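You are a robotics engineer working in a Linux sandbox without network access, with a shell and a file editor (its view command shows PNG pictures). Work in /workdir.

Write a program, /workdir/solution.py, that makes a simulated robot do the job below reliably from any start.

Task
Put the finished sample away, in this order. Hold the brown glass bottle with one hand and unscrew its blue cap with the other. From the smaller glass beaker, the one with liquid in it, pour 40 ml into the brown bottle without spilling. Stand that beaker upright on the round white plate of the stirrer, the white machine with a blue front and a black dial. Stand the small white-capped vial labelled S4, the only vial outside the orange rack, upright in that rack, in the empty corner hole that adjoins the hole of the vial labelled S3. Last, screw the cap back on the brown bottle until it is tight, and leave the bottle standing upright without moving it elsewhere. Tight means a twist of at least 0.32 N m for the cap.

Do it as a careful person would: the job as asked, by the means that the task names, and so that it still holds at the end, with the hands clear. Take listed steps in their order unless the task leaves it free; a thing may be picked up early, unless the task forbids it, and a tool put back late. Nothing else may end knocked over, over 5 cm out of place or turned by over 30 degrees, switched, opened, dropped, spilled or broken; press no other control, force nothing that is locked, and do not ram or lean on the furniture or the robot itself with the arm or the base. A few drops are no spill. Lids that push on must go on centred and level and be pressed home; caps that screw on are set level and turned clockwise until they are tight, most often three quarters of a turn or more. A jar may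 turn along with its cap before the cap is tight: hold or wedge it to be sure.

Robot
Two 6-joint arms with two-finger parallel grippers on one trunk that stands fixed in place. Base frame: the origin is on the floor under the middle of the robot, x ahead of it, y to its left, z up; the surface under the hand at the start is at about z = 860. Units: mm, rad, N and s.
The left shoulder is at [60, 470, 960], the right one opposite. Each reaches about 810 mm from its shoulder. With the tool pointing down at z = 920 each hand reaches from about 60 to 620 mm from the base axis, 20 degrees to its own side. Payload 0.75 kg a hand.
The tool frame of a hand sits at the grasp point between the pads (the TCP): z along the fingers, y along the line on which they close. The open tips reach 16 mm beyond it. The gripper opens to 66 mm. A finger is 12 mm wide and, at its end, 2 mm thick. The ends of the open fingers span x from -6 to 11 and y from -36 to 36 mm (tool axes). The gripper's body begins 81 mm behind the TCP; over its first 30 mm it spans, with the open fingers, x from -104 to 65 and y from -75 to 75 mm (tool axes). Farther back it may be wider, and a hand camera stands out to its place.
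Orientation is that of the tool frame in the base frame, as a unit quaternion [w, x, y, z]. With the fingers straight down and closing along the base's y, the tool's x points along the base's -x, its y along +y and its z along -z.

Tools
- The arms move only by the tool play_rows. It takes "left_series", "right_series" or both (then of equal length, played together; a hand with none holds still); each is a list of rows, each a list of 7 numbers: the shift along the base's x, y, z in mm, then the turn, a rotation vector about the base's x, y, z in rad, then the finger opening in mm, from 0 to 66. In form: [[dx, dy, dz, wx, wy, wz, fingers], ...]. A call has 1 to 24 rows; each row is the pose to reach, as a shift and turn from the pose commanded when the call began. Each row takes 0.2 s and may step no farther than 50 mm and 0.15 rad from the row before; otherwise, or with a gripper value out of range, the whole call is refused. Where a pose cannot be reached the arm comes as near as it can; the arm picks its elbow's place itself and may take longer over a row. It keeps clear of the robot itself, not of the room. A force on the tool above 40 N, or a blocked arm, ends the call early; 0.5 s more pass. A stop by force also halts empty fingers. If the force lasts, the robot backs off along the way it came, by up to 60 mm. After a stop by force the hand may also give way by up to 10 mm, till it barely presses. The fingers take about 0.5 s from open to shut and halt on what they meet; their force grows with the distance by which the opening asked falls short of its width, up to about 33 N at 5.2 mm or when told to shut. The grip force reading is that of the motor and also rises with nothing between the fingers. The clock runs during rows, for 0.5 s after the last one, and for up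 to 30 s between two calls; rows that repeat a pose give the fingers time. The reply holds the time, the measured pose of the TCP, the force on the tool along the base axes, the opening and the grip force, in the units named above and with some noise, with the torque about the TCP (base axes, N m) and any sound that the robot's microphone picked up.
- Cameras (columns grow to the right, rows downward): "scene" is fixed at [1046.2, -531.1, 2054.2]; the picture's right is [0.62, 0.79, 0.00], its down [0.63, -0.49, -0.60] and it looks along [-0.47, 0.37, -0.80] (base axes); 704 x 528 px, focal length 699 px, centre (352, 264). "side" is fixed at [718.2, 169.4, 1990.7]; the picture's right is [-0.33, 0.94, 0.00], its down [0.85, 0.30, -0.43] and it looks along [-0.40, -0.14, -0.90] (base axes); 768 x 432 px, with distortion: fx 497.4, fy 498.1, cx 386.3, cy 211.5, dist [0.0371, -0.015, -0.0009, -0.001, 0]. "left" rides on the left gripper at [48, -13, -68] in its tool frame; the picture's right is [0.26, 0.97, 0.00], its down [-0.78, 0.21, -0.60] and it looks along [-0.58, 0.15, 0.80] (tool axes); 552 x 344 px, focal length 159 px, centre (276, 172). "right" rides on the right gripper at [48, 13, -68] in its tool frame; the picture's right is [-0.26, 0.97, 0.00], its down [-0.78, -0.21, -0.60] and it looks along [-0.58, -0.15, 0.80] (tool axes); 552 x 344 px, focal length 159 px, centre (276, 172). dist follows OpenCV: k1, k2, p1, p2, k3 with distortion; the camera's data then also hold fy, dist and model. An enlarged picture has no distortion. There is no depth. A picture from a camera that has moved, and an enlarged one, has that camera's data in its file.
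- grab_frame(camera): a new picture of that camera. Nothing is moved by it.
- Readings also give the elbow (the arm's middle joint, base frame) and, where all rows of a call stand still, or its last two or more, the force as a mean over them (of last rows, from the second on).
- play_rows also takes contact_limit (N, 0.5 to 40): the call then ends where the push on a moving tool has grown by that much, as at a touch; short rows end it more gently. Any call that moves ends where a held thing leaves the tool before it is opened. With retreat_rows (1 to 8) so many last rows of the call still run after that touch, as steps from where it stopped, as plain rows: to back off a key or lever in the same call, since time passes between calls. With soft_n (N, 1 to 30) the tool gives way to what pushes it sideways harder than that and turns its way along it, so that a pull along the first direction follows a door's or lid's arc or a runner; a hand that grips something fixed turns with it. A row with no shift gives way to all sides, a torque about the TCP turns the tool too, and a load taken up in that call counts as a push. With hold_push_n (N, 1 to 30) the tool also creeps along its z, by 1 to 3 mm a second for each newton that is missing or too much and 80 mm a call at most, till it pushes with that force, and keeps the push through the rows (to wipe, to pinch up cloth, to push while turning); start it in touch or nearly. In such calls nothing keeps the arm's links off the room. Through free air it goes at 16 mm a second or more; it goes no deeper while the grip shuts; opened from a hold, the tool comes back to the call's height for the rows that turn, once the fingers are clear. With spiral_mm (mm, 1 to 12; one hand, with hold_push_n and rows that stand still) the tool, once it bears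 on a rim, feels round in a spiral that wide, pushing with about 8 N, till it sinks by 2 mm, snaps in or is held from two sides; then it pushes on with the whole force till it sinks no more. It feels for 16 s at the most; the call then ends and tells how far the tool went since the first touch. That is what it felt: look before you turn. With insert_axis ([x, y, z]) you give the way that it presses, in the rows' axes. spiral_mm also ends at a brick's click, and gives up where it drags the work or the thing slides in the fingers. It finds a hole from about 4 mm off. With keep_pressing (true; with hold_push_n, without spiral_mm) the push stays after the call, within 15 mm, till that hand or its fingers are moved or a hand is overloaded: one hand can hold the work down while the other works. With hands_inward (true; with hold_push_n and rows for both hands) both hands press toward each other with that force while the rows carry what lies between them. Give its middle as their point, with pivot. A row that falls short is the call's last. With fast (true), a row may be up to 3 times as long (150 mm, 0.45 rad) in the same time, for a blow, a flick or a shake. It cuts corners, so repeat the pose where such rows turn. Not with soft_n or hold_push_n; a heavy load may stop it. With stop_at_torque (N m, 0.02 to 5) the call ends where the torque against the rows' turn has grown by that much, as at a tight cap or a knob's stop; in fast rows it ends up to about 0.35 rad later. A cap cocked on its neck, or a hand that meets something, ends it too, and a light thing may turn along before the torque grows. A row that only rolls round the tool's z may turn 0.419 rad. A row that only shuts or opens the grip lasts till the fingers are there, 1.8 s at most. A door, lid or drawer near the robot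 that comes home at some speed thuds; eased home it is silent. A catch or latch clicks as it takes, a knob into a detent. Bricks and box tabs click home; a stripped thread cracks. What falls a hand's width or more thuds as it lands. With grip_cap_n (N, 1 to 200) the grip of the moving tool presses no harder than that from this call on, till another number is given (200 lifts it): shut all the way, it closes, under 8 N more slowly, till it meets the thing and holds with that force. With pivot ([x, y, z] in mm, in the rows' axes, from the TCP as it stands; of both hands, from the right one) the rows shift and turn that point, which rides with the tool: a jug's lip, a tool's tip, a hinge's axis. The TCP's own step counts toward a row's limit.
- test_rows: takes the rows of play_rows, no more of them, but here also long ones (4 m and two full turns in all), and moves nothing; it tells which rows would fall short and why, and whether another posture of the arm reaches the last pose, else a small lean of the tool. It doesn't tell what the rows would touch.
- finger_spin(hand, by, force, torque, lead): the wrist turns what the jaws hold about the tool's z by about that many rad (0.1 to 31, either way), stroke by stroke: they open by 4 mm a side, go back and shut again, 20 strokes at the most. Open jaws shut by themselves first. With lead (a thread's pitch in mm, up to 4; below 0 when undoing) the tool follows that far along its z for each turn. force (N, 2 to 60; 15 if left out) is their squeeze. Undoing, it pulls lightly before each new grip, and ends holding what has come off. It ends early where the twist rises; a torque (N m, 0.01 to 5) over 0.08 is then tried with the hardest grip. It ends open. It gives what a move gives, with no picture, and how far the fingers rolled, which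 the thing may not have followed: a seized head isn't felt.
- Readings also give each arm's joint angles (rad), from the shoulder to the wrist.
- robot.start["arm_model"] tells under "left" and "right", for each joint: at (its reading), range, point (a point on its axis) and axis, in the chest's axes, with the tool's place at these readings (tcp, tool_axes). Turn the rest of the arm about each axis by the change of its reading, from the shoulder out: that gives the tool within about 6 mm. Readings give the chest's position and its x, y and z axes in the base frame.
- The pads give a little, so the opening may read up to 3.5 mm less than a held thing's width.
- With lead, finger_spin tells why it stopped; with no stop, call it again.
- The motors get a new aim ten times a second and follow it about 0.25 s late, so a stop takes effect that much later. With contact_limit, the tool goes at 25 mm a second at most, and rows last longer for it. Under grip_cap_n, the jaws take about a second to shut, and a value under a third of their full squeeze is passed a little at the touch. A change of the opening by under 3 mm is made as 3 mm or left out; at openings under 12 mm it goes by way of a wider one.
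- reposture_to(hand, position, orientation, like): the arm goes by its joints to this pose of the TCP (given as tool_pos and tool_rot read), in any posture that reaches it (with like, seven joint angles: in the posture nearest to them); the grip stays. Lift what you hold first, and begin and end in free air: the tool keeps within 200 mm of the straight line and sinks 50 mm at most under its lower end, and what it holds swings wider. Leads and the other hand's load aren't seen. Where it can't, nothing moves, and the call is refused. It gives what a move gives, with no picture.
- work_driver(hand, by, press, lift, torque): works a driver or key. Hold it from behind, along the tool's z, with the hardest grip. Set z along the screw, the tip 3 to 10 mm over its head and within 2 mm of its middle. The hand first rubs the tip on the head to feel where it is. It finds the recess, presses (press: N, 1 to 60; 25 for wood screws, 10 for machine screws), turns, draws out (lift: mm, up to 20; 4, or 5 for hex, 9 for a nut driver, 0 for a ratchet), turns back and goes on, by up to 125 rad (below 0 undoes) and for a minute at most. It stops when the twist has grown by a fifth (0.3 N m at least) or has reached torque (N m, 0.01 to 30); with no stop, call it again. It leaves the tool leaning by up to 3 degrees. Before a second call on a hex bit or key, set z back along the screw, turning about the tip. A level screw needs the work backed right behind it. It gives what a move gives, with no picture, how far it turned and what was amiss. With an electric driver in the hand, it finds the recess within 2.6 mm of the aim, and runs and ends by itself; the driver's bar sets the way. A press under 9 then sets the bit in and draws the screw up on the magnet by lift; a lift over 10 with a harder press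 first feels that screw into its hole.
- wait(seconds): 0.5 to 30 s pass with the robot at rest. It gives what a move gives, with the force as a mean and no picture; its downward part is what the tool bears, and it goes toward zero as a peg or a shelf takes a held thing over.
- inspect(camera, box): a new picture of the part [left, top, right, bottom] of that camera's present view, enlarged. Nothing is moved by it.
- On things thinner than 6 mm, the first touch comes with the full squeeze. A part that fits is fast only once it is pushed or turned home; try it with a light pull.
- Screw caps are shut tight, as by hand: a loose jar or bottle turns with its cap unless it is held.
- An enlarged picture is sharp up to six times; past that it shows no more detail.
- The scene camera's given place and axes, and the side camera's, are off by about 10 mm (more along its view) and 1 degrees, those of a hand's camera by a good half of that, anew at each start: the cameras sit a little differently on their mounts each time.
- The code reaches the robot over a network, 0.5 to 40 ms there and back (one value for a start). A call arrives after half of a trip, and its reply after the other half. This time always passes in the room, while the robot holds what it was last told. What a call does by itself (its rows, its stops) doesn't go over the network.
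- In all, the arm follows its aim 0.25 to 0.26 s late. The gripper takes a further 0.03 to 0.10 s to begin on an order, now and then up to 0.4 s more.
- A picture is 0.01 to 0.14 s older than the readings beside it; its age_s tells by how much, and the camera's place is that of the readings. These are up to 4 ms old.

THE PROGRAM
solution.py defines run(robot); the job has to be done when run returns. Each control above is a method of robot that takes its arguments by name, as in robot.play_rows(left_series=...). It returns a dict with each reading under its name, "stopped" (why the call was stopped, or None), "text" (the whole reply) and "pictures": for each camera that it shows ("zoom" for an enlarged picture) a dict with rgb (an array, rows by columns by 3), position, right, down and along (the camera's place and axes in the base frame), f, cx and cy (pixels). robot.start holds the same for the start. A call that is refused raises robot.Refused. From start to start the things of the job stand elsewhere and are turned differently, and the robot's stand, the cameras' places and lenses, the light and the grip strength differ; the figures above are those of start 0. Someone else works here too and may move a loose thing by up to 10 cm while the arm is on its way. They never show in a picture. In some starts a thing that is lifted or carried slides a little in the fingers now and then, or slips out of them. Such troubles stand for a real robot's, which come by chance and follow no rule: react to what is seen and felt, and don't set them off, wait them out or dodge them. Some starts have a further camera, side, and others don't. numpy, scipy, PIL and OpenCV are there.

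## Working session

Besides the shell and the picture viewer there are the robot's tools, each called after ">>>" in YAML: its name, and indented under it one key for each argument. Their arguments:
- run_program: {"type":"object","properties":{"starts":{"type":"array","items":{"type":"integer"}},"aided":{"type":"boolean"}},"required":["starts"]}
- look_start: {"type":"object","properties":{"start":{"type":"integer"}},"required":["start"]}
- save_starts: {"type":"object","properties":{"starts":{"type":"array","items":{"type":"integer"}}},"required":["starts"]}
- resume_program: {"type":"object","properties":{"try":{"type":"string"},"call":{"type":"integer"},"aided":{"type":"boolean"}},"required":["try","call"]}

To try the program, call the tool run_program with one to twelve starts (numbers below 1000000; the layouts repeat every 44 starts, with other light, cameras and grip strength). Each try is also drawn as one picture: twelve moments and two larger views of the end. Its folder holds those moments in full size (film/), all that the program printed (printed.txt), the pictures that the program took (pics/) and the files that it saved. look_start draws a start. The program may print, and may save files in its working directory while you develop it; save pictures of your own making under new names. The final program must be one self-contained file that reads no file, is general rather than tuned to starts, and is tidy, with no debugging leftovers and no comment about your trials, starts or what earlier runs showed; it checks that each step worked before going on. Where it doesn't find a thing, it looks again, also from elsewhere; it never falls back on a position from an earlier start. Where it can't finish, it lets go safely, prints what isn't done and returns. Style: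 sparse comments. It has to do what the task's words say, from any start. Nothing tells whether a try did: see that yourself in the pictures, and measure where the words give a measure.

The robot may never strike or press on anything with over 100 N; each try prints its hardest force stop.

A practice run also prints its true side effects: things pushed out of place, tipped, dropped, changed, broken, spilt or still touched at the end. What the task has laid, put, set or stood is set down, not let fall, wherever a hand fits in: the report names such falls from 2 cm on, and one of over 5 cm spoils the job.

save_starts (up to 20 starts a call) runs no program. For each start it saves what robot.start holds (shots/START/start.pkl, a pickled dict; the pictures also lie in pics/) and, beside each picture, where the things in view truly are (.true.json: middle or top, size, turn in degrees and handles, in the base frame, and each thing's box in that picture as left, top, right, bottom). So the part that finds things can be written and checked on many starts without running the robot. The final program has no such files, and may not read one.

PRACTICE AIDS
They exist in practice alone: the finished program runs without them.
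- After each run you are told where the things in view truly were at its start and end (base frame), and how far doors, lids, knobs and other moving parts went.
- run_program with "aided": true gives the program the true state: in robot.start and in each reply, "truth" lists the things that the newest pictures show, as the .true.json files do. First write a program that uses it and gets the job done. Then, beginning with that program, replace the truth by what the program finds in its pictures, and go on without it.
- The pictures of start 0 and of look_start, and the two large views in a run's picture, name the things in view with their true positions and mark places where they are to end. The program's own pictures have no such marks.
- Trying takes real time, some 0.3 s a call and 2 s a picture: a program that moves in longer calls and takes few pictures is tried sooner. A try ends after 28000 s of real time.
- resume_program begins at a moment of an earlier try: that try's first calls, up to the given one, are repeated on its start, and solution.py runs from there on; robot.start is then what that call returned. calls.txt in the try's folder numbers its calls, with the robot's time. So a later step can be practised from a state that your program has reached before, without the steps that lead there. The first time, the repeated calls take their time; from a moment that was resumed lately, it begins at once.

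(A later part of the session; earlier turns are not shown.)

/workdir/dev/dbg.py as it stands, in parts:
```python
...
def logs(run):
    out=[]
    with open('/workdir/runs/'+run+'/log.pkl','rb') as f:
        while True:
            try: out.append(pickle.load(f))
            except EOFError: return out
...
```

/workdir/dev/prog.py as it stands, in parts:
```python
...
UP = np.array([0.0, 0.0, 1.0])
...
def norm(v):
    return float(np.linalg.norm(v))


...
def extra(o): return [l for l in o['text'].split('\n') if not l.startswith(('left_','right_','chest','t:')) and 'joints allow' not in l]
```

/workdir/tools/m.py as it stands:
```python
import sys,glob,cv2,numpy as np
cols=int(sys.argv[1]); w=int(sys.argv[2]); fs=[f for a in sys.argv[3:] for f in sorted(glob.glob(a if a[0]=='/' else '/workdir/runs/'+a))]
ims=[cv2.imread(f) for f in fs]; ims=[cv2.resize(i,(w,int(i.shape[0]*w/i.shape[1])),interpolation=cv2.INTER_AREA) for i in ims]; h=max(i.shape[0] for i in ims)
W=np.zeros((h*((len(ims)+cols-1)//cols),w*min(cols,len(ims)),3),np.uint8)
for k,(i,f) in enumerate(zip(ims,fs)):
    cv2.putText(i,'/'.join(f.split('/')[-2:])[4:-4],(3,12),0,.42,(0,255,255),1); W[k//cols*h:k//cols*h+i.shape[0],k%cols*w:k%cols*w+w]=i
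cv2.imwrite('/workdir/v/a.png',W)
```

```bash
cd /workdir/runs; awk '/===== 2/,/Traceback/' 024_start88/log.txt | grep -v "measure<\|content" | cut -c1-230 | head -40
```

```text
[109 t231] ===== 2 pour
[111 t235] fit Bottle confirm<inspect<pour sh 0.66 [ 333.7 -191.9   -1. ] moved [ 1.3  0.9 -1. ] tilt0.0 err [-3.3  0.1 -1. ]
[115 t240] fit Beaker confirm<inspect<measure sh 0.66 [ 431.5 -276.4   -1.4] moved [ 1.   1.1 -1.4] tilt0.0 err [-5.5  0.6 -1.4]
[117 t242] fit Beaker confirm<inspect<measure sh 0.61 [ 429.9 -277.6    1.2] moved [-1.6 -1.3  1.2] tilt0.0 err [-7.1 -0.6  1.2]
[118 t242] Pouring.measure 55.19
[118 t242] Pouring.plan_pour 0.63 0.00 0.79 spout 5.67
[124 t256] Hand.shut right small beaker 51.00 [ 431.7 -276.8   38. ]
[125 t256] fit Beaker review<grasp<pour turned [ 1.3 -2.4  0.4] sh 0.61 [ 430.9 -276.7    2.2] moved [0.9 1.1 1. ] tilt2.7 err [-7.5 -1.6  2.2]
[129 t264] fit Beaker review<tip<g turned [ 3.5 -0.2 -1.4] sh 0.64 [ 289.6 -233.8  131.2] moved [ 0.2  2.9 -0.9] tilt26.8 err [-5.9 -1.4  1.3]
[130 t264] fit Bottle confirm<tip<g sh 0.33 [ 332.3 -193.     2.9] moved [-1.4 -1.1  2.9] tilt0.0 err [-4.7 -1.   2.9]
[132 t267] fit Beaker review<tip<g turned [ 4.4 -3.2 -1.2] sh 0.52 [ 280.1 -244.7  126.4] moved [ 1.   2.6 -3.2] tilt49.1 err [-5.1 -1.   2. ]
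[137 t284] fit Beaker review<tip<g turned [ 1.3 -2.   0.5] sh 0.52 [ 279.2 -248.   150.5] moved [ 1.3 -0.3 -2.8] tilt72.7 err [-4.  -1.2  1.3]
[138 t287] Pouring.tip 54.26 74.80 75.05
[142 t296] Hand.sink 4.93 [ 0.4  0.6 10.9] T-0.09 [ 430.8 -276.5    2.1]
[151 t312] fit Beaker confirm<inspect<measure sh 0.63 [ 434.  -274.6   -1. ] moved [ 3.2  1.9 -1. ] tilt0.0 err [-6.   0.4 -1. ]
[153 t314] fit Beaker confirm<inspect<measure sh 0.61 [ 432.9 -275.5    1.3] moved [-1.1 -0.9  1.3] tilt0.0 err [-7.1 -0.5  1.3]
[154 t314] Pouring.measure 29.94
[154 t314] Pouring.plan_pour 0.63 0.00 0.79 spout 5.67
[162 t331] Hand.shut right small beaker 51.00 [ 433.1 -276.7   38.2]
[163 t331] fit Beaker review<grasp<pour turned [ 0.7 -2.1  0.5] sh 0.59 [ 433.  -276.2    2. ] moved [-0.4  0.1  0.8] tilt2.2 err [-8.2 -0.8  2. ]
[167 t339] fit Beaker review<tip<g turned [-0.9 -3.4  1.4] sh 0.22 [ 293.4 -233.3  131.4] moved [ 4.   2.7 -1. ] tilt27.4 err [ 3.4  8.9 21.4]
[168 t339] fit Bottle confirm<tip<g sh 0.48 [ 333.1 -193.6   -0.4] moved [-0.6 -1.6 -0.4] tilt0.0 err [-3.9 -1.6 -0.4]
[170 t342] fit Beaker review<tip<g turned [ 2.2 -1.5 -1.3] sh 0.28 [ 278.3 -249.5  146.3] moved [0.5 0.3 0.4] tilt66.8 err [10.2 13.5 13.5]
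[174 t356] fit Beaker review<tip<g turned [ 2.3 -2.3  0.8] sh 0.23 [ 279.2 -246.8  160.4] moved [ 0.7 -0.2 -0.5] tilt79.5 err [11.7 15.8  9. ]
[175 t359] Pouring.tip 69.32 82.66 82.73
[179 t368] Traceback (most recent call last):
```

View /workdir/runs/024_start88/film.png

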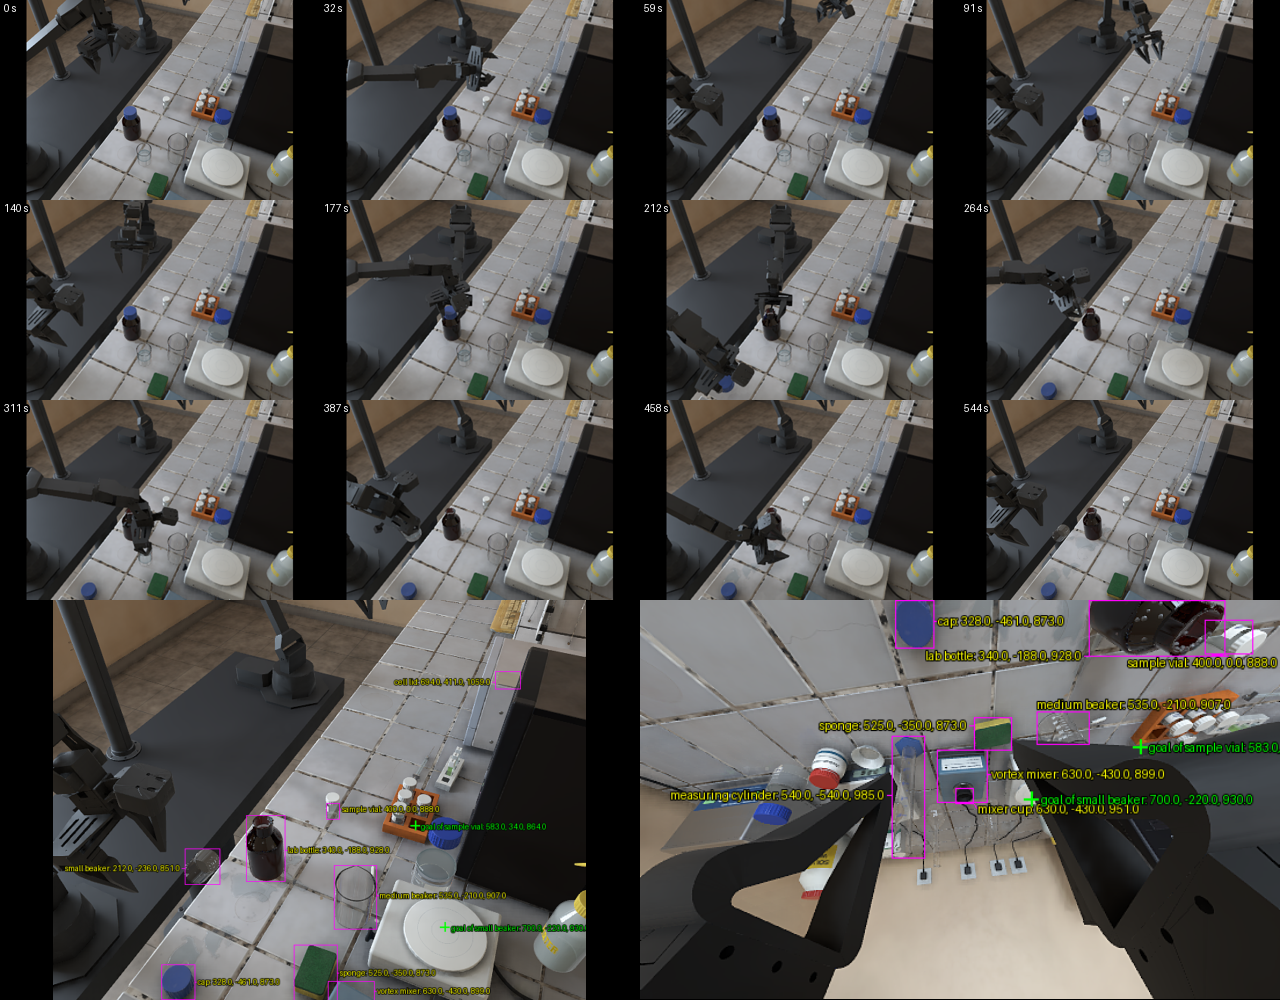

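```bash
cd /workdir/dev; cat > t4.py <<'EOF'
from dbg import *
run=sys.argv[1]; name=sys.argv[2]; a,b=map(int,sys.argv[3:5]); side=sys.argv[5] if len(sys.argv)>5 else 'right'
for e in logs(run):
    if a<=e['n']<=b:
        o=e['out']; T=[t for t in o.get('truth',[]) if t['name']==name]
        if side+'_tool_pos' in o: p=np.array(o[side+'_tool_pos']); R=Rotation.from_quat(np.roll(o[side+'_tool_rot'],-1)).as_matrix(); w=o[side+'_grip_width']; t=o['t']; gf=o[side+'_gripper_force']
        if T: print(e['n'],e['call'][:7],'t',t,'w',w,gf,'tcp',p,'pitch%.1f'%np.degrees(np.arctan2(-R[2,2],-R[2,0])),'true',T[0]['centre'],'tilt',T[0]['tilt'],'yaw',T[0]['yaw'],'intool',R.T@(T[0]['centre']-p),[l for l in extra(o) if 'picture' not in l and 'truth' not in l][:2] if e['call']!='inspect' else '')
EOF
python3 t4.py 024_start88 'small beaker' 122 182 | cut -c1-220; python3 /workdir/tools/m.py 3 500 '024_start88/f125*.jpg' '024_start88/f129*.jpg' '024_start88/f130*.jpg' '024_start88/f132*.jpg' '024_start88/f137*.jpg' '024_start88/f16[378]*.jpg' '024_start88/f174*.jpg'
```

```text
122 play_ro t 252.7 w 65.8 0.0 tcp [ 395.6 -299.3  912. ] pitch34.5 true [437.0, -277.0, 896.0] tilt 0 yaw 143.0 intool [-12.4  -8.4  47.4] []
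123 play_ro t 255.0 w 65.8 0.0 tcp [ 433.2 -272.5  898.9] pitch34.5 true [437.0, -277.0, 896.0] tilt 0 yaw 143.0 intool [ 2.7 -5.7  1.9] []
124 play_ro t 256.3 w 51.0 32.9 tcp [ 434.2 -272.   898.9] pitch34.4 true [437.0, -276.0, 896.0] tilt 0 yaw 143.0 intool [ 2.9 -4.6  1.5] []
125 inspect t 256.3 w 51.0 32.9 tcp [ 434.2 -272.   898.9] pitch34.4 true [437.0, -276.0, 896.0] tilt 0 yaw 143.0 intool [ 2.9 -4.6  1.5] 
126 play_ro t 258.3 w 51.0 32.3 tcp [ 432.  -270.8  936.1] pitch35.0 true [436.0, -275.0, 933.0] tilt 0 yaw 143.0 intool [ 2.7 -5.5  2.3] []
127 play_ro t 262.3 w 51.0 33.1 tcp [ 308.2 -218.7 1087.4] pitch62.9 true [308.0, -222.0, 1084.0] tilt 22 yaw 151.0 intool [ 4.  -1.8  1.9] []
128 play_ro t 264.2 w 51.0 32.4 tcp [ 307.6 -218.8 1024.8] pitch63.6 true [308.0, -222.0, 1022.0] tilt 23 yaw 151.0 intool [ 3.3 -2.2  1.6] []
129 inspect t 264.2 w 51.0 32.4 tcp [ 307.6 -218.8 1024.8] pitch63.6 true [308.0, -222.0, 1022.0] tilt 23 yaw 151.0 intool [ 3.3 -2.2  1.6] 
130 inspect t 264.2 w 51.0 32.4 tcp [ 307.6 -218.8 1024.8] pitch63.6 true [308.0, -222.0, 1022.0] tilt 23 yaw 151.0 intool [ 3.3 -2.2  1.6] 
131 play_ro t 267.0 w 51.0 32.7 tcp [ 306.  -221.7 1009.4] pitch88.6 true [305.0, -225.0, 1008.0] tilt 48 yaw 147.0 intool [ 3.2 -1.3  1.3] []
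132 inspect t 267.0 w 51.0 32.7 tcp [ 306.  -221.7 1009.4] pitch88.6 true [305.0, -225.0, 1008.0] tilt 48 yaw 147.0 intool [ 3.2 -1.3  1.3] 
133 play_ro t 272.5 w 51.0 32.7 tcp [ 305.4 -220.9 1014.4] pitch99.5 true [305.0, -225.0, 1014.0] tilt 59 yaw 145.0 intool [ 3.3 -2.3  1. ] []
134 play_ro t 277.8 w 50.7 31.8 tcp [ 307.1 -219.2 1019.9] pitch109.1 true [307.0, -223.0, 1020.0] tilt 69 yaw 143.0 intool [ 2.9 -2.3  0.9] []
135 play_ro t 278.7 w 50.7 32.4 tcp [ 307.2 -219.1 1020. ] pitch109.1 true [307.0, -223.0, 1020.0] tilt 69 yaw 143.0 intool [ 3.  -2.3  1. ] []
136 wait t 284.2 w 50.7 32.9 tcp [ 307.5 -218.7 1020. ] pitch109.1 true [307.0, -222.0, 1020.0] tilt 69 yaw 143.0 intool [ 2.7 -1.7  0.9] []
137 inspect t 284.2 w 50.7 32.9 tcp [ 307.5 -218.7 1020. ] pitch109.1 true [307.0, -222.0, 1020.0] tilt 69 yaw 143.0 intool [ 2.7 -1.7  0.9] 
138 play_ro t 287.4 w 50.7 32.3 tcp [ 307.  -218.4 1029. ] pitch62.9 true [307.0, -222.0, 1026.0] tilt 22 yaw 151.0 intool [ 3.9 -2.1  1.5] []
139 play_ro t 289.2 w 50.7 32.2 tcp [ 307.7 -218.3 1090.4] pitch62.6 true [308.0, -221.0, 1087.0] tilt 22 yaw 151.0 intool [ 3.3 -1.8  2.2] []
140 play_ro t 293.3 w 50.7 32.1 tcp [ 432.3 -271.7  937.4] pitch35.0 true [436.0, -276.0, 934.0] tilt 6 yaw 142.0 intool [ 3.1 -5.4  2.3] []
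141 play_ro t 295.0 w 50.7 32.5 tcp [ 434.  -271.8  911.1] pitch34.8 true [437.0, -276.0, 908.0] tilt 6 yaw 142.0 intool [ 3.1 -4.9  1.7] []
142 play_ro t 296.5 w 50.7 32.7 tcp [ 434.8 -271.   900. ] pitch34.4 true [438.0, -275.0, 897.0] tilt 3 yaw 142.0 intool [ 2.8 -4.9  1.8] []
143 play_ro t 297.3 w 50.7 32.5 tcp [ 434.9 -271.1  900. ] pitch34.2 true [438.0, -276.0, 897.0] tilt 3 yaw 142.0 intool [ 3.2 -5.5  1.2] []
144 play_ro t 298.6 w 65.8 0.0 tcp [ 434.8 -271.2  899.8] pitch34.3 true [440.0, -275.0, 896.0] tilt 0 yaw 142.0 intool [ 2.6 -6.   3.6] []
145 play_ro t 300.7 w 65.8 0.1 tcp [ 394.5 -299.9  921.8] pitch34.5 true [440.0, -275.0, 896.0] tilt 0 yaw 142.0 intool [-7.  -8.8 56.8] []
146 play_ro t 302.4 w 65.8 0.0 tcp [ 379.2 -311.2  956.7] pitch35.4 true [440.0, -275.0, 896.0] tilt 0 yaw 142.0 intool [ 9.6 -8.1 92.4] []
147 play_ro t 303.1 w 65.8 0.1 tcp [ 379.4 -311.4  957.7] pitch35.3 true [440.0, -275.0, 896.0] tilt 0 yaw 142.0 intool [10.6 -7.7 92.9] []
148 play_ro t 305.1 w 65.8 0.1 tcp [ 379.4 -313.6 1017.5] pitch35.8 true [440.0, -275.0, 896.0] tilt 0 yaw 142.0 intool [ 57.1  -1.3 129.1] []
149 play_ro t 310.7 w 65.8 0.0 tcp [ 454.5 -281.4  985.4] pitch80.1 true [440.0, -275.0, 896.0] tilt 0 yaw 142.0 intool [24.5 20.2 85.1] []
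150 play_ro t 311.8 w 65.8 0.0 tcp [ 445.1 -269.6  984.3] pitch82.7 true [440.0, -275.0, 896.0] tilt 0 yaw 142.0 intool [18.3  0.3 86.7] []
151 inspect t 311.8 w 65.8 0.0 tcp [ 445.1 -269.6  984.3] pitch82.7 true [440.0, -275.0, 896.0] tilt 0 yaw 142.0 intool [18.3  0.3 86.7] 
152 play_ro t 314.1 w 65.8 0.0 tcp [ 393.2 -295.5  975.5] pitch56.9 true [440.0, -275.0, 896.0] tilt 0 yaw 142.0 intool [ 1.3 -3.3 94.4] []
153 inspect t 314.1 w 65.8 0.0 tcp [ 393.2 -295.5  975.5] pitch56.9 true [440.0, -275.0, 896.0] tilt 0 yaw 142.0 intool [ 1.3 -3.3 94.4] 
154 inspect t 314.1 w 65.8 0.0 tcp [ 393.2 -295.5  975.5] pitch56.9 true [440.0, -275.0, 896.0] tilt 0 yaw 142.0 intool [ 1.3 -3.3 94.4] 
155 play_ro t 319.7 w 65.8 0.1 tcp [ 385.  -308.5  993.8] pitch35.5 true [440.0, -275.0, 896.0] tilt 0 yaw 142.0 intool [ 42.9  -1.6 108.9] []
156 play_ro t 322.4 w 65.8 0.0 tcp [ 385.9 -307.1  932.8] pitch34.9 true [440.0, -275.0, 896.0] tilt 0 yaw 142.0 intool [-4.8 -8.  72.3] []
157 play_ro t 324.1 w 65.8 0.1 tcp [ 398.  -297.5  909.1] pitch34.9 true [440.0, -275.0, 896.0] tilt 0 yaw 142.0 intool [-15.3  -9.1  46.1] []
158 play_ro t 325.1 w 65.8 0.0 tcp [ 399.8 -297.6  911. ] pitch34.2 true [440.0, -275.0, 896.0] tilt 0 yaw 142.0 intool [-12.7  -7.4  46.2] []
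159 play_ro t 327.4 w 65.8 0.1 tcp [ 434.6 -268.9  898.2] pitch34.7 true [440.0, -275.0, 896.0] tilt 0 yaw 142.0 intool [ 2.1 -8.   1.8] []
160 play_ro t 328.3 w 65.8 0.1 tcp [ 434.8 -269.3  899.3] pitch34.0 true [440.0, -275.0, 896.0] tilt 0 yaw 142.0 intool [ 3.1 -7.4  2.4] []
161 play_ro t 329.2 w 65.8 0.0 tcp [ 436.2 -271.3  899.9] pitch33.7 true [440.0, -275.0, 896.0] tilt 0 yaw 142.0 intool [ 3.3 -5.   2.8] []
162 play_ro t 331.0 w 51.0 33.4 tcp [ 435.6 -272.1  899.1] pitch33.7 true [440.0, -276.0, 896.0] tilt 0 yaw 142.0 intool [ 2.4 -5.6  2.7] []
163 inspect t 331.0 w 51.0 33.4 tcp [ 435.6 -272.1  899.1] pitch33.7 true [440.0, -276.0, 896.0] tilt 0 yaw 142.0 intool [ 2.4 -5.6  2.7] 
164 play_ro t 333.0 w 51.8 32.6 tcp [ 433.3 -271.2  937.1] pitch33.9 true [439.0, -274.0, 911.0] tilt 30 yaw 139.0 intool [20.5 -3.9 16.9] []
165 play_ro t 337.0 w 51.8 32.7 tcp [ 307.  -221.2 1088.6] pitch62.3 true [301.0, -230.0, 1063.0] tilt 2 yaw 150.0 intool [21.3  0.3 17.7] []
166 play_ro t 338.9 w 51.8 32.9 tcp [ 306.  -219.7 1026.6] pitch62.6 true [300.0, -229.0, 1002.0] tilt 1 yaw 150.0 intool [21.1 -0.  16.8] []
167 inspect t 338.9 w 51.8 32.9 tcp [ 306.  -219.7 1026.6] pitch62.6 true [300.0, -229.0, 1002.0] tilt 1 yaw 150.0 intool [21.1 -0.  16.8] 
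168 inspect t 338.9 w 51.8 32.9 tcp [ 306.  -219.7 1026.6] pitch62.6 true [300.0, -229.0, 1002.0] tilt 1 yaw 150.0 intool [21.1 -0.  16.8] 
169 play_ro t 341.9 w 51.8 33.4 tcp [ 306.7 -222.  1018.7] pitch102.8 true [292.0, -240.0, 1007.0] tilt 37 yaw 148.0 intool [20.1 -0.2 16.6] []
170 inspect t 341.9 w 51.8 33.4 tcp [ 306.7 -222.  1018.7] pitch102.8 true [292.0, -240.0, 1007.0] tilt 37 yaw 148.0 intool [20.1 -0.2 16.6] 
171 play_ro t 347.3 w 51.8 32.6 tcp [ 307.4 -218.6 1023.1] pitch113.5 true [292.0, -238.0, 1016.0] tilt 47 yaw 146.0 intool [19.9 -0.8 16.4] []
172 play_ro t 350.0 w 51.8 33.5 tcp [ 308.2 -217.8 1024.4] pitch116.2 true [292.0, -237.0, 1018.0] tilt 50 yaw 146.0 intool [19.7 -0.  16.8] []
173 wait t 355.5 w 51.8 33.3 tcp [ 308.5 -217.5 1024.7] pitch116.0 true [292.0, -237.0, 1018.0] tilt 50 yaw 146.0 intool [20.  -0.  17.2] []
174 inspect t 355.5 w 51.8 33.3 tcp [ 308.5 -217.5 1024.7] pitch116.0 true [292.0, -237.0, 1018.0] tilt 50 yaw 146.0 intool [20.  -0.  17.2] 
175 play_ro t 358.8 w 51.8 32.5 tcp [ 305.5 -221.5 1029. ] pitch62.4 true [301.0, -230.0, 1004.0] tilt 4 yaw 151.0 intool [19.9 -0.7 17.9] []
176 play_ro t 360.5 w 51.8 33.4 tcp [ 306.2 -222.4 1090.2] pitch62.0 true [301.0, -230.0, 1065.0] tilt 4 yaw 151.0 intool [19.9  0.3 18. ] []
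177 play_ro t 364.6 w 51.8 32.4 tcp [ 433.8 -271.7  938.6] pitch34.1 true [441.0, -274.0, 912.0] tilt 33 yaw 139.0 intool [20.1 -4.5 18.5] []
178 play_ro t 366.4 w 51.8 32.5 tcp [ 440.2 -267.5  928.3] pitch31.1 true [446.0, -270.0, 902.0] tilt 26 yaw 139.0 intool [21.3 -3.5 16.2] []
179 play_ro t 367.9 w 51.8 33.1 tcp [ 440.4 -268.   927.9] pitch30.6 true [446.0, -270.0, 902.0] tilt 26 yaw 139.0 intool [21.  -3.1 16. ] []
180 play_ro t 369.0 w 51.8 32.4 tcp [ 440.4 -268.   927.8] pitch30.6 true [446.0, -270.0, 902.0] tilt 26 yaw 139.0 intool [20.9 -3.1 15.9] []
181 play_ro t 371.0 w 51.8 33.0 tcp [ 425.  -274.5  927.1] pitch37.5 true [433.0, -276.0, 903.0] tilt 40 yaw 138.0 intool [16.3 -4.7 18.9] []
182 play_ro t 372.5 w 51.8 33.0 tcp [ 440.2 -268.2  926.1] pitch31.4 true [446.0, -270.0, 902.0] tilt 27 yaw 138.0 intool [19.1 -3.1 15.6] []
```

View /workdir/v/a.png

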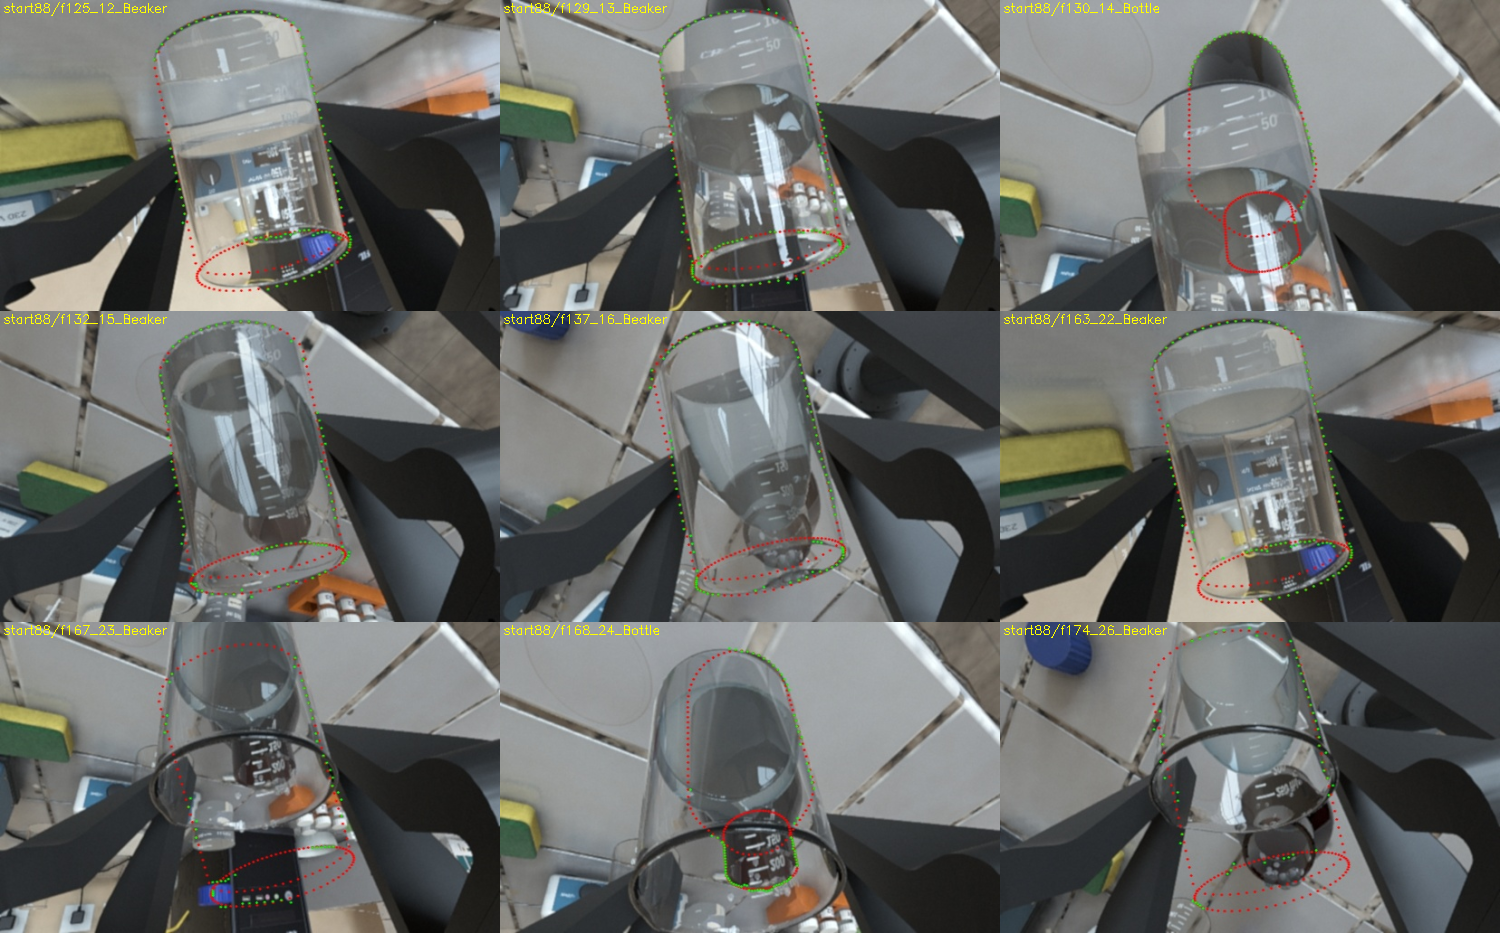

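```bash
cd /workdir/dev; cat > t5.py <<'EOF'
from dbg import *
# in-hand drift of a held thing, by truth
for run in sys.argv[1:]:
  print(run); ref={}
  for e in logs(run):
    o=e['out']
    if 'right_tool_pos' not in o or e['call']=='inspect': continue
    for side in ('left','right'):
        p=np.array(o[side+'_tool_pos']); R=Rotation.from_quat(np.roll(o[side+'_tool_rot'],-1)).as_matrix(); w=o[side+'_grip_width']
        T=[t for t in o.get('truth',[]) if t['name'] in('small beaker','cap','sample vial') and norm(t['centre']-p)<45]
        if o[side+'_gripper_force']<15 or w>55:
            if side in ref and len(ref[side][3])>2: print('  ',*ref[side][3])
            ref.pop(side,None); continue
        if not T: continue
        t=T[0]; x=R.T@(t['centre']-p)
        if side not in ref: ref[side]=[x,R.T@UP,None,[t['name'][-6:]]]
        r=ref[side]; ht=np.degrees(np.arccos(np.clip((R@r[1])[2],-1,1))); cur=np.r_[(x-r[0])[[0,2]],t['tilt']-ht,w]
        if r[2] is None or np.abs((cur-r[2])*[1,1,1,6]).max()>1.9: r[3].append('%d:(%.0f %.0f %.0f° w%.1f)'%(e['n'],*cur)); r[2]=cur
EOF
python3 t5.py 023_start0 023_start12 024_start88 024_start99 024_start102 | cut -c1-260
```

```text
023_start0
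   cap 78:(0 0 0° w45.6) 79:(3 0 -1° w45.2)
   cap 87:(0 0 0° w44.5) 88:(3 -0 -2° w44.5)
   cap 95:(0 0 -0° w44.5) 96:(3 -0 -1° w44.5)
   cap 102:(0 0 0° w45.2) 103:(3 -1 -1° w45.2)
   beaker 169:(0 0 -0° w50.9) 174:(0 -2 0° w50.9) 179:(-0 -0 -0° w50.9)
   beaker 207:(0 0 -0° w50.9) 208:(-3 1 -1° w50.9) 209:(1 1 -0° w50.9)
   cap 78:(0 0 -0° w54.0) 79:(-0 0 -0° w52.8) 88:(-2 0 -0° w52.4) 96:(-4 0 1° w52.4) 113:(-14 1 1° w52.4)
023_start12
   cap 79:(0 0 0° w45.3) 80:(-7 0 -9° w45.3)
   cap 87:(0 0 0° w44.7) 88:(-7 -0 -9° w44.7)
   cap 96:(0 0 -0° w44.5) 97:(-7 -0 -8° w44.5)
   cap 104:(0 0 1° w45.4) 105:(-6 1 -8° w45.4)
   cap 114:(0 0 -0° w45.0) 120:(1 1 -7° w45.0) 121:(-1 1 -6° w45.0)
   beaker 138:(0 0 0° w51.3) 140:(-4 -2 -1° w51.4) 143:(-1 -1 -1° w51.4) 147:(-4 -2 -2° w51.3) 149:(-1 1 0° w51.3)
   beaker 168:(0 0 -0° w51.1) 170:(-3 -2 -1° w51.1) 172:(0 -1 -1° w51.1) 176:(-4 -2 -2° w51.0) 178:(1 0 0° w51.1)
   beaker 197:(0 0 -0° w51.0) 199:(-3 -2 -1° w51.0) 201:(1 -1 -1° w51.0) 204:(-4 -2 -2° w51.0) 206:(1 1 -0° w51.0)
024_start88
   cap 74:(0 0 -0° w45.4) 75:(2 1 -2° w45.4)
   cap 81:(0 0 0° w44.8) 82:(4 -0 -2° w44.8)
   cap 87:(0 0 0° w44.5) 88:(3 -0 -1° w44.5)
   cap 93:(0 0 0° w45.9) 98:(-3 -1 1° w45.6)
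   cap 65:(0 0 -0° w54.3) 67:(1 -0 -0° w53.5) 72:(1 -0 -0° w52.9) 75:(2 -1 -1° w51.0) 82:(-0 0 -1° w50.7) 94:(-10 -1 -1° w50.4)
   beaker 124:(0 0 0° w51.0) 127:(1 0 -6° w51.0) 140:(0 1 5° w50.7) 142:(-0 0 3° w50.7)
   beaker 162:(0 0 -0° w51.0) 164:(18 14 30° w51.8) 165:(19 15 -27° w51.8) 169:(18 14 -32° w51.8) 175:(18 15 -25° w51.8) 177:(18 16 33° w51.8) 178:(19 14 23° w51.8) 181:(14 16 36° w51.8) 182:(17 13 25° w51.8) 184:(12 13 27° w51.5) 185:(13 14 2° w51.5) 187:(13 
024_start99
   cap 75:(0 0 1° w44.6) 76:(-7 -5 -3° w44.6)
   cap 84:(0 0 0° w44.6) 85:(-7 -3 -4° w44.6)
   cap 93:(0 0 0° w45.4) 94:(-7 -4 -3° w45.0)
   cap 99:(0 0 -0° w45.4) 100:(-7 -4 -4° w45.4)
   cap 105:(0 0 0° w45.0) 106:(-7 -3 -4° w45.0)
   cap 114:(0 0 0° w44.3) 115:(-7 -4 -3° w44.3)
   cap 120:(0 0 -0° w44.3) 121:(-7 -4 -2° w44.3)
   cap 127:(0 0 -0° w44.6) 132:(-4 2 -1° w44.6) 133:(-10 1 -3° w44.6)
   cap 65:(0 0 -0° w52.6) 67:(0 1 1° w52.2) 76:(0 1 1° w51.1) 109:(-1 0 -0° w50.4) 121:(-3 0 1° w50.0) 128:(-9 0 1° w50.0)
   beaker 155:(0 0 0° w51.1) 159:(-3 1 0° w51.1) 163:(-5 -2 1° w51.1) 167:(-4 -4 1° w51.1) 172:(-3 1 0° w50.8) 174:(0 -1 -0° w50.4) 176:(1 -1 -0° w50.0) 177:(1 -1 -0° w50.4) 178:(1 -2 -0° w50.0)
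   beaker 193:(0 0 -0° w50.4) 196:(2 -0 0° w50.0) 197:(-3 -0 0° w50.0) 201:(-3 -5 1° w50.0) 206:(-3 1 0° w50.0) 208:(1 -1 -0° w50.0) 210:(3 -3 1° w49.7)
   e vial 266:(0 0 1° w28.1) 275:(-2 -0 1° w28.1)
   cap 304:(0 0 -0° w45.0) 307:(1 -2 -0° w45.0) 308:(3 -1 3° w44.3) 315:(4 -0 1° w44.3) 325:(4 -0 3° w44.3) 344:(2 1 2° w44.3)
   cap 377:(0 0 -0° w44.6) 381:(3 -1 -0° w44.6)
   cap 411:(0 0 -0° w45.0) 412:(6 1 -4° w45.0)
   cap 421:(0 0 0° w45.7) 422:(6 2 -4° w45.7)
   cap 428:(0 0 0° w45.4) 429:(6 2 -3° w45.4)
   cap 438:(0 0 -0° w44.6) 439:(6 2 -3° w44.6)
   cap 448:(0 0 1° w45.7) 449:(6 2 -3° w45.7)
   cap 455:(0 0 1° w45.7) 456:(4 1 -1° w45.7)
   cap 401:(0 0 -0° w51.8) 404:(16 0 -0° w51.5) 406:(16 0 -0° w51.1) 412:(17 0 -1° w50.0) 421:(18 1 -0° w49.0) 424:(19 1 -1° w48.6) 433:(21 -0 -1° w48.2) 456:(26 -1 -0° w44.3) 460:(27 -1 -0° w43.9)
024_start102
   cap 77:(0 0 -0° w45.1) 78:(-4 -3 -2° w45.4)
   cap 86:(0 0 0° w44.4) 87:(-4 -4 -2° w44.4)
   cap 94:(0 0 0° w45.1) 95:(-5 -4 -2° w45.1)
   cap 100:(0 0 -0° w45.6) 101:(-4 -4 -2° w45.6)
   cap 107:(0 0 0° w45.8) 108:(-3 -4 -2° w45.8)
   cap 112:(0 0 -0° w45.6) 113:(-4 -4 -2° w45.6)
   cap 118:(0 0 -0° w44.6) 119:(-4 -4 -2° w44.6)
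   cap 66:(0 0 0° w54.7) 77:(0 -1 -0° w54.2) 78:(2 -1 -0° w52.1) 87:(2 -2 -0° w51.4) 97:(1 -2 -0° w50.9) 113:(-0 -1 -0° w50.4) 126:(-9 -1 0° w50.2)
   beaker 154:(0 0 -0° w51.1) 158:(2 -3 -3° w50.2) 159:(3 -4 -4° w49.2) 166:(3 -6 -4° w49.2) 170:(3 -4 -4° w49.2) 172:(5 -4 4° w49.2)
   beaker 191:(0 0 -0° w50.4) 206:(0 -0 -0° w49.9)
   beaker 236:(0 0 0° w49.9) 242:(1 0 2° w49.7) 244:(0 0 0° w49.7)
   e vial 268:(0 0 1° w28.1) 271:(-1 1 -1° w28.1) 272:(1 -0 -1° w28.1) 274:(1 -2 -1° w28.1)
   cap 354:(0 0 -0° w45.4) 355:(3 2 -2° w45.4)
   cap 363:(0 0 -0° w45.1) 364:(3 2 -3° w45.1)
   cap 374:(0 0 -0° w45.1) 375:(4 2 -2° w45.1)
   cap 387:(0 0 0° w0.0) 388:(1 4 -0° w0.0) 394:(3 2 -1° w0.0) 397:(4 4 -1° w0.0)
   cap 405:(0 0 0° w45.4) 406:(4 -1 -1° w44.6) 413:(3 1 -2° w45.4) 414:(6 6 -2° w0.0) 416:(7 10 -3° w0.0) 417:(8 13 -3° w0.0)
   cap 424:(0 0 2° w45.1) 427:(-0 0 -0° w44.9)
   cap 379:(0 0 0° w55.0) 386:(3 -0 1° w53.8) 387:(5 -1 -1° w50.9) 391:(5 -1 -1° w50.4) 399:(5 -1 -1° w49.9) 405:(6 -1 -1° w49.2) 407:(7 -0 -1° w48.5) 410:(7 0 -1° w48.0) 413:(8 0 -0° w47.5) 414:(9 -1 1° w46.8) 416:(10 -1 1° w46.3) 422:(10 -1 -0° w45.8) 427:(1
```

```bash
cd /workdir/runs; for s in 93 131; do awk '/===== 1/,/Traceback/' 024_start$s/log.txt | cut -c1-200 | head -24; done; awk '/===== 1/,/Traceback/' 024_start119/log.txt | cut -c1-200 | head -30
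```

```text
[53 t103] ===== 1 open
[57 t140] fit Bottle confirm<inspect<hold sh 0.70 [ 325.7 -221.2    1.4] moved [0.2 0.8 1.4] tilt0.0 err [-3.3 -5.2  1.4]
[61 t147] fit Bottle confirm<inspect<hold sh 0.60 [ 326.6 -220.4    2.3] moved [0.9 0.8 2.3] tilt0.0 err [-2.4 -4.4  2.3]
[65 t153] Hand.shut left brown bottle 51.80 [ 325.9 -218.5  111.4]
[65 t153] CapWork.hold left 1.57 -0.25 0.95
[68 t157] fit Bottle confirm<come_down<unscrew sh 0.50 [ 326.6 -221.7   -0.3] moved [-0.  -1.3 -0.3] tilt0.0 err [-3.4 -5.7 -0.3]
[71 t160] fit Cap seen_cap<unscrew<open sh 0.42 [ 326.2 -218.9  117.3] moved [-0.4  1.5 -1. ] tilt0.5 err [-3.7 -1.9  1.3]
[75 t164] Hand.shut right blue cap 44.50 [ 326.3 -221.9  140.3]
[76 t167] CapWork.stroke 1.20 0.93 [-1.  -4.9 -0.5] T-0.21 tw 0.21 [ 328.8 -224.4  141.2] None
[81 t174] Hand.shut right blue cap 45.00 [ 327.7 -223.4  141.8]
[82 t176] CapWork.stroke 1.20 0.92 [-2.7 -6.2 -0.1] T-0.20 tw 0.21 [ 329.3 -225.9  142.6] None
[90 t186] Hand.shut right blue cap 45.40 [ 328.2 -222.8  140. ]
[91 t188] CapWork.stroke 1.20 0.90 [ 2.2 -2.   3.3] T-0.57 tw 0.57 [ 330.7 -226.2  140.7] None
[97 t196] Hand.shut right blue cap 44.10 [ 326.2 -221.9  140.4]
[98 t199] CapWork.stroke 1.20 0.85 [7.2 3.1 8.5] T-1.18 tw 1.18 [ 330.3 -227.8  141.5] None
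[104 t206] Hand.shut right blue cap 44.30 [ 325.5 -221.4  139.7]
[105 t209] CapWork.stroke 1.21 0.90 [ 3.3 -2.4 -0.5] T-0.61 tw 0.61 [ 329.7 -227.4  140.6] None
[112 t218] Hand.shut right blue cap 44.30 [ 325.9 -220.8  140.6]
[113 t220] CapWork.stroke 1.20 0.85 [7.1 3.  4.4] T-1.38 tw 1.38 [ 329.2 -227.2  141.2] None
[118 t227] Hand.shut right blue cap 44.50 [ 325.8 -221.2  140. ]
[119 t229] right follow<along<stroke<g stop: stopped in row 10 (right hand): the arm was blocked (hand on the other arm); the commanded pose is now the measured one [2.3 1.  1.6] T+1.09 w40.5 [ 328.6 
[119 t229] CapWork.stroke 1.20 0.78 [2.3 1.  1.6] T+1.09 tw 1.09 [ 328.6 -226.   141.3] stopped in row 10 (right hand): the arm was blocked (hand on the other arm); the commanded pose is now the measu
[128 t244] Traceback (most recent call last):
[53 t103] ===== 1 open
[56 t139] fit Bottle confirm<inspect<hold sh 0.77 [411.8 -86.1  -0.1] moved [ 0.8 -0.6 -0.1] tilt0.0 err [-1.2  0.9 -0.1]
[60 t146] fit Bottle confirm<inspect<hold sh 0.63 [413.3 -86.6   1.2] moved [ 1.5 -0.5  1.2] tilt0.0 err [0.3 0.4 1.2]
[69 t157] Hand.shut left brown bottle 55.70 [410.4 -84.2 106.5]
[69 t157] CapWork.hold left 1.57 -0.52 2.18
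[72 t162] fit Bottle confirm<come_down<unscrew sh 0.54 [409.7 -86.2   0.2] moved [-3.5  0.4  0.2] tilt0.0 err [-3.3  0.8  0.2]
[76 t166] fit Cap seen_cap<unscrew<open sh 0.61 [411.1 -85.1 115.3] moved [-2.2  1.5 -1.9] tilt1.3 err [-1.6  1.9 -0.7]
[82 t175] Hand.shut right blue cap 44.70 [408.3 -86.2 139.1]
[83 t180] CapWork.stroke 2.70 2.16 [5.2 1.2 0. ] T-0.13 tw 0.13 [412.6 -88.4 140.5] None
[91 t191] Hand.shut right blue cap 44.70 [409.8 -85.1 142.3]
[92 t196] CapWork.stroke 2.70 2.15 [7.2 4.1 2.3] T-0.17 tw 0.17 [413.4 -89.3 143.5] None
[100 t208] Hand.shut right blue cap 44.70 [412.3 -86.7 142.7]
[101 t212] right follow<along<stroke<g stop: stopped in row 19 (right hand): the arm was blocked (hand on the other arm); the commanded pose is now the measured one [-12.8 -15.4  -8.9] T+1.41 w43.5 [4
[101 t212] CapWork.stroke 2.71 1.57 [-12.8 -15.4  -8.9] T+1.41 tw 1.40 [412.9 -86.8 143.8] stopped in row 19 (right hand): the arm was blocked (hand on the other arm); the commanded pose is now the me
[107 t221] right nudge<settle<grip<unscrew stop: stopped in row 2 (right hand): the force on the tool passed its limit at 40 N (the readings are from after the stop); the commanded pose is now the mea
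[110 t226] right fingers<shut<g<grip stop: None [ 1.2  8.8 -1.5] T-0.26 w62.9 [388.9 -61.6 155.3] ["right hand out of reach, approached as far as the arm can: row 1 (row 1: the arm can't take that pos
[110 t226] Traceback (most recent call last):
[51 t102] ===== 1 open
[54 t141] fit Bottle confirm<inspect<hold sh 0.73 [464.4 -71.8  -1.2] moved [ 0.9 -1.3 -1.2] tilt0.0 err [-6.6  1.2 -1.2]
[57 t147] fit Bottle confirm<inspect<hold sh 0.63 [465.4 -72.2   2.1] moved [ 0.9 -0.4  2.1] tilt0.0 err [-5.6  0.8  2.1]
[62 t154] Hand.shut left brown bottle 54.70 [465.1 -68.8 107.7]
[62 t154] CapWork.hold left 0.82 0.08 1.23
[65 t159] fit Bottle confirm<come_down<unscrew sh 0.80 [464.4 -70.7  -0. ] moved [-0.9  1.6 -0. ] tilt0.0 err [-7.6  2.3 -0. ]
[69 t163] fit Cap seen_cap<unscrew<open sh 0.51 [464.9 -70.2 115.4] moved [-0.5  2.  -2.8] tilt0.3 err [-7.1  3.8 -0.6]
[75 t170] Hand.shut right blue cap 45.40 [464.1 -70.7 141.8]
[76 t174] CapWork.stroke 1.16 1.22 [-14.9  -9.2  -0.3] T-0.29 tw 0.08 [465.4 -70.6 143.1] None
[81 t183] Hand.shut right blue cap 45.60 [464.2 -70.5 140.8]
[82 t187] CapWork.stroke 1.16 1.21 [-14.1  -9.4  -0.6] T-0.29 tw 0.20 [465.5 -71.2 142.4] None
[88 t196] Hand.shut right blue cap 45.80 [464.4 -70.7 140.7]
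[89 t200] CapWork.stroke 1.15 1.21 [-15.7 -10.    0.1] T-0.26 tw 0.04 [466.  -72.9 141.8] None
[95 t210] Hand.shut right blue cap 45.60 [464.2 -71.  141.2]
[96 t214] CapWork.stroke 1.16 1.21 [-17.1 -11.6  -0.5] T-0.24 tw 0.16 [465.6 -73.  142.5] None
[102 t223] Hand.shut right blue cap 44.60 [464.5 -70.8 141.7]
[103 t227] CapWork.stroke 1.16 1.21 [-15.9 -11.8   0. ] T-0.25 tw 0.15 [466.9 -71.7 142.8] None
[109 t236] Hand.shut right blue cap 45.10 [463.6 -71.4 141.1]
[110 t240] CapWork.stroke 1.16 1.21 [-16.4 -10.4   0.7] T-0.24 tw 0.06 [466.8 -72.8 142.5] None
[118 t251] Hand.shut right blue cap 45.60 [465.2 -70.8 141.6]
[119 t255] CapWork.stroke 1.15 1.22 [-15.6 -10.4  -4. ] T-0.24 tw 0.06 [466.7 -72.8 142.4] None
[127 t264] Hand.shut right blue cap 45.80 [465.5 -71.7 141.5]
[128 t266] Hand.sink -2.19 [-6.2 -9.3 -7.5] T+0.07 [464.5 -72.3 126.8]
[129 t266] fit Cap seen_cap<unscrew<open sh 0.63 [465.  -72.2 121.7] moved [-0.4  0.  -7.4] tilt2.4 err [-9.   1.3 -5.3]
[130 t268] Hand.sink 3.49 [5.8 6.4 6.3] T-0.12 [465.2 -71.9 123.5]
[134 t274] Hand.shut right blue cap 45.80 [464.5 -70.8 142. ]
[135 t278] CapWork.stroke 1.15 1.22 [-12.8  -5.5   0.5] T-0.25 tw 0.02 [462.7 -67.5 143.9] None
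[142 t289] Hand.shut right blue cap 44.90 [466.7 -72.9 141.9]
[143 t293] CapWork.stroke 1.15 1.21 [-14.5  -5.7  -0.2] T-0.60 tw 0.37 [466.2 -69.4 142.9] None
[148 t301] Hand.shut right blue cap 44.40 [465.1 -71.8 141.7]
```

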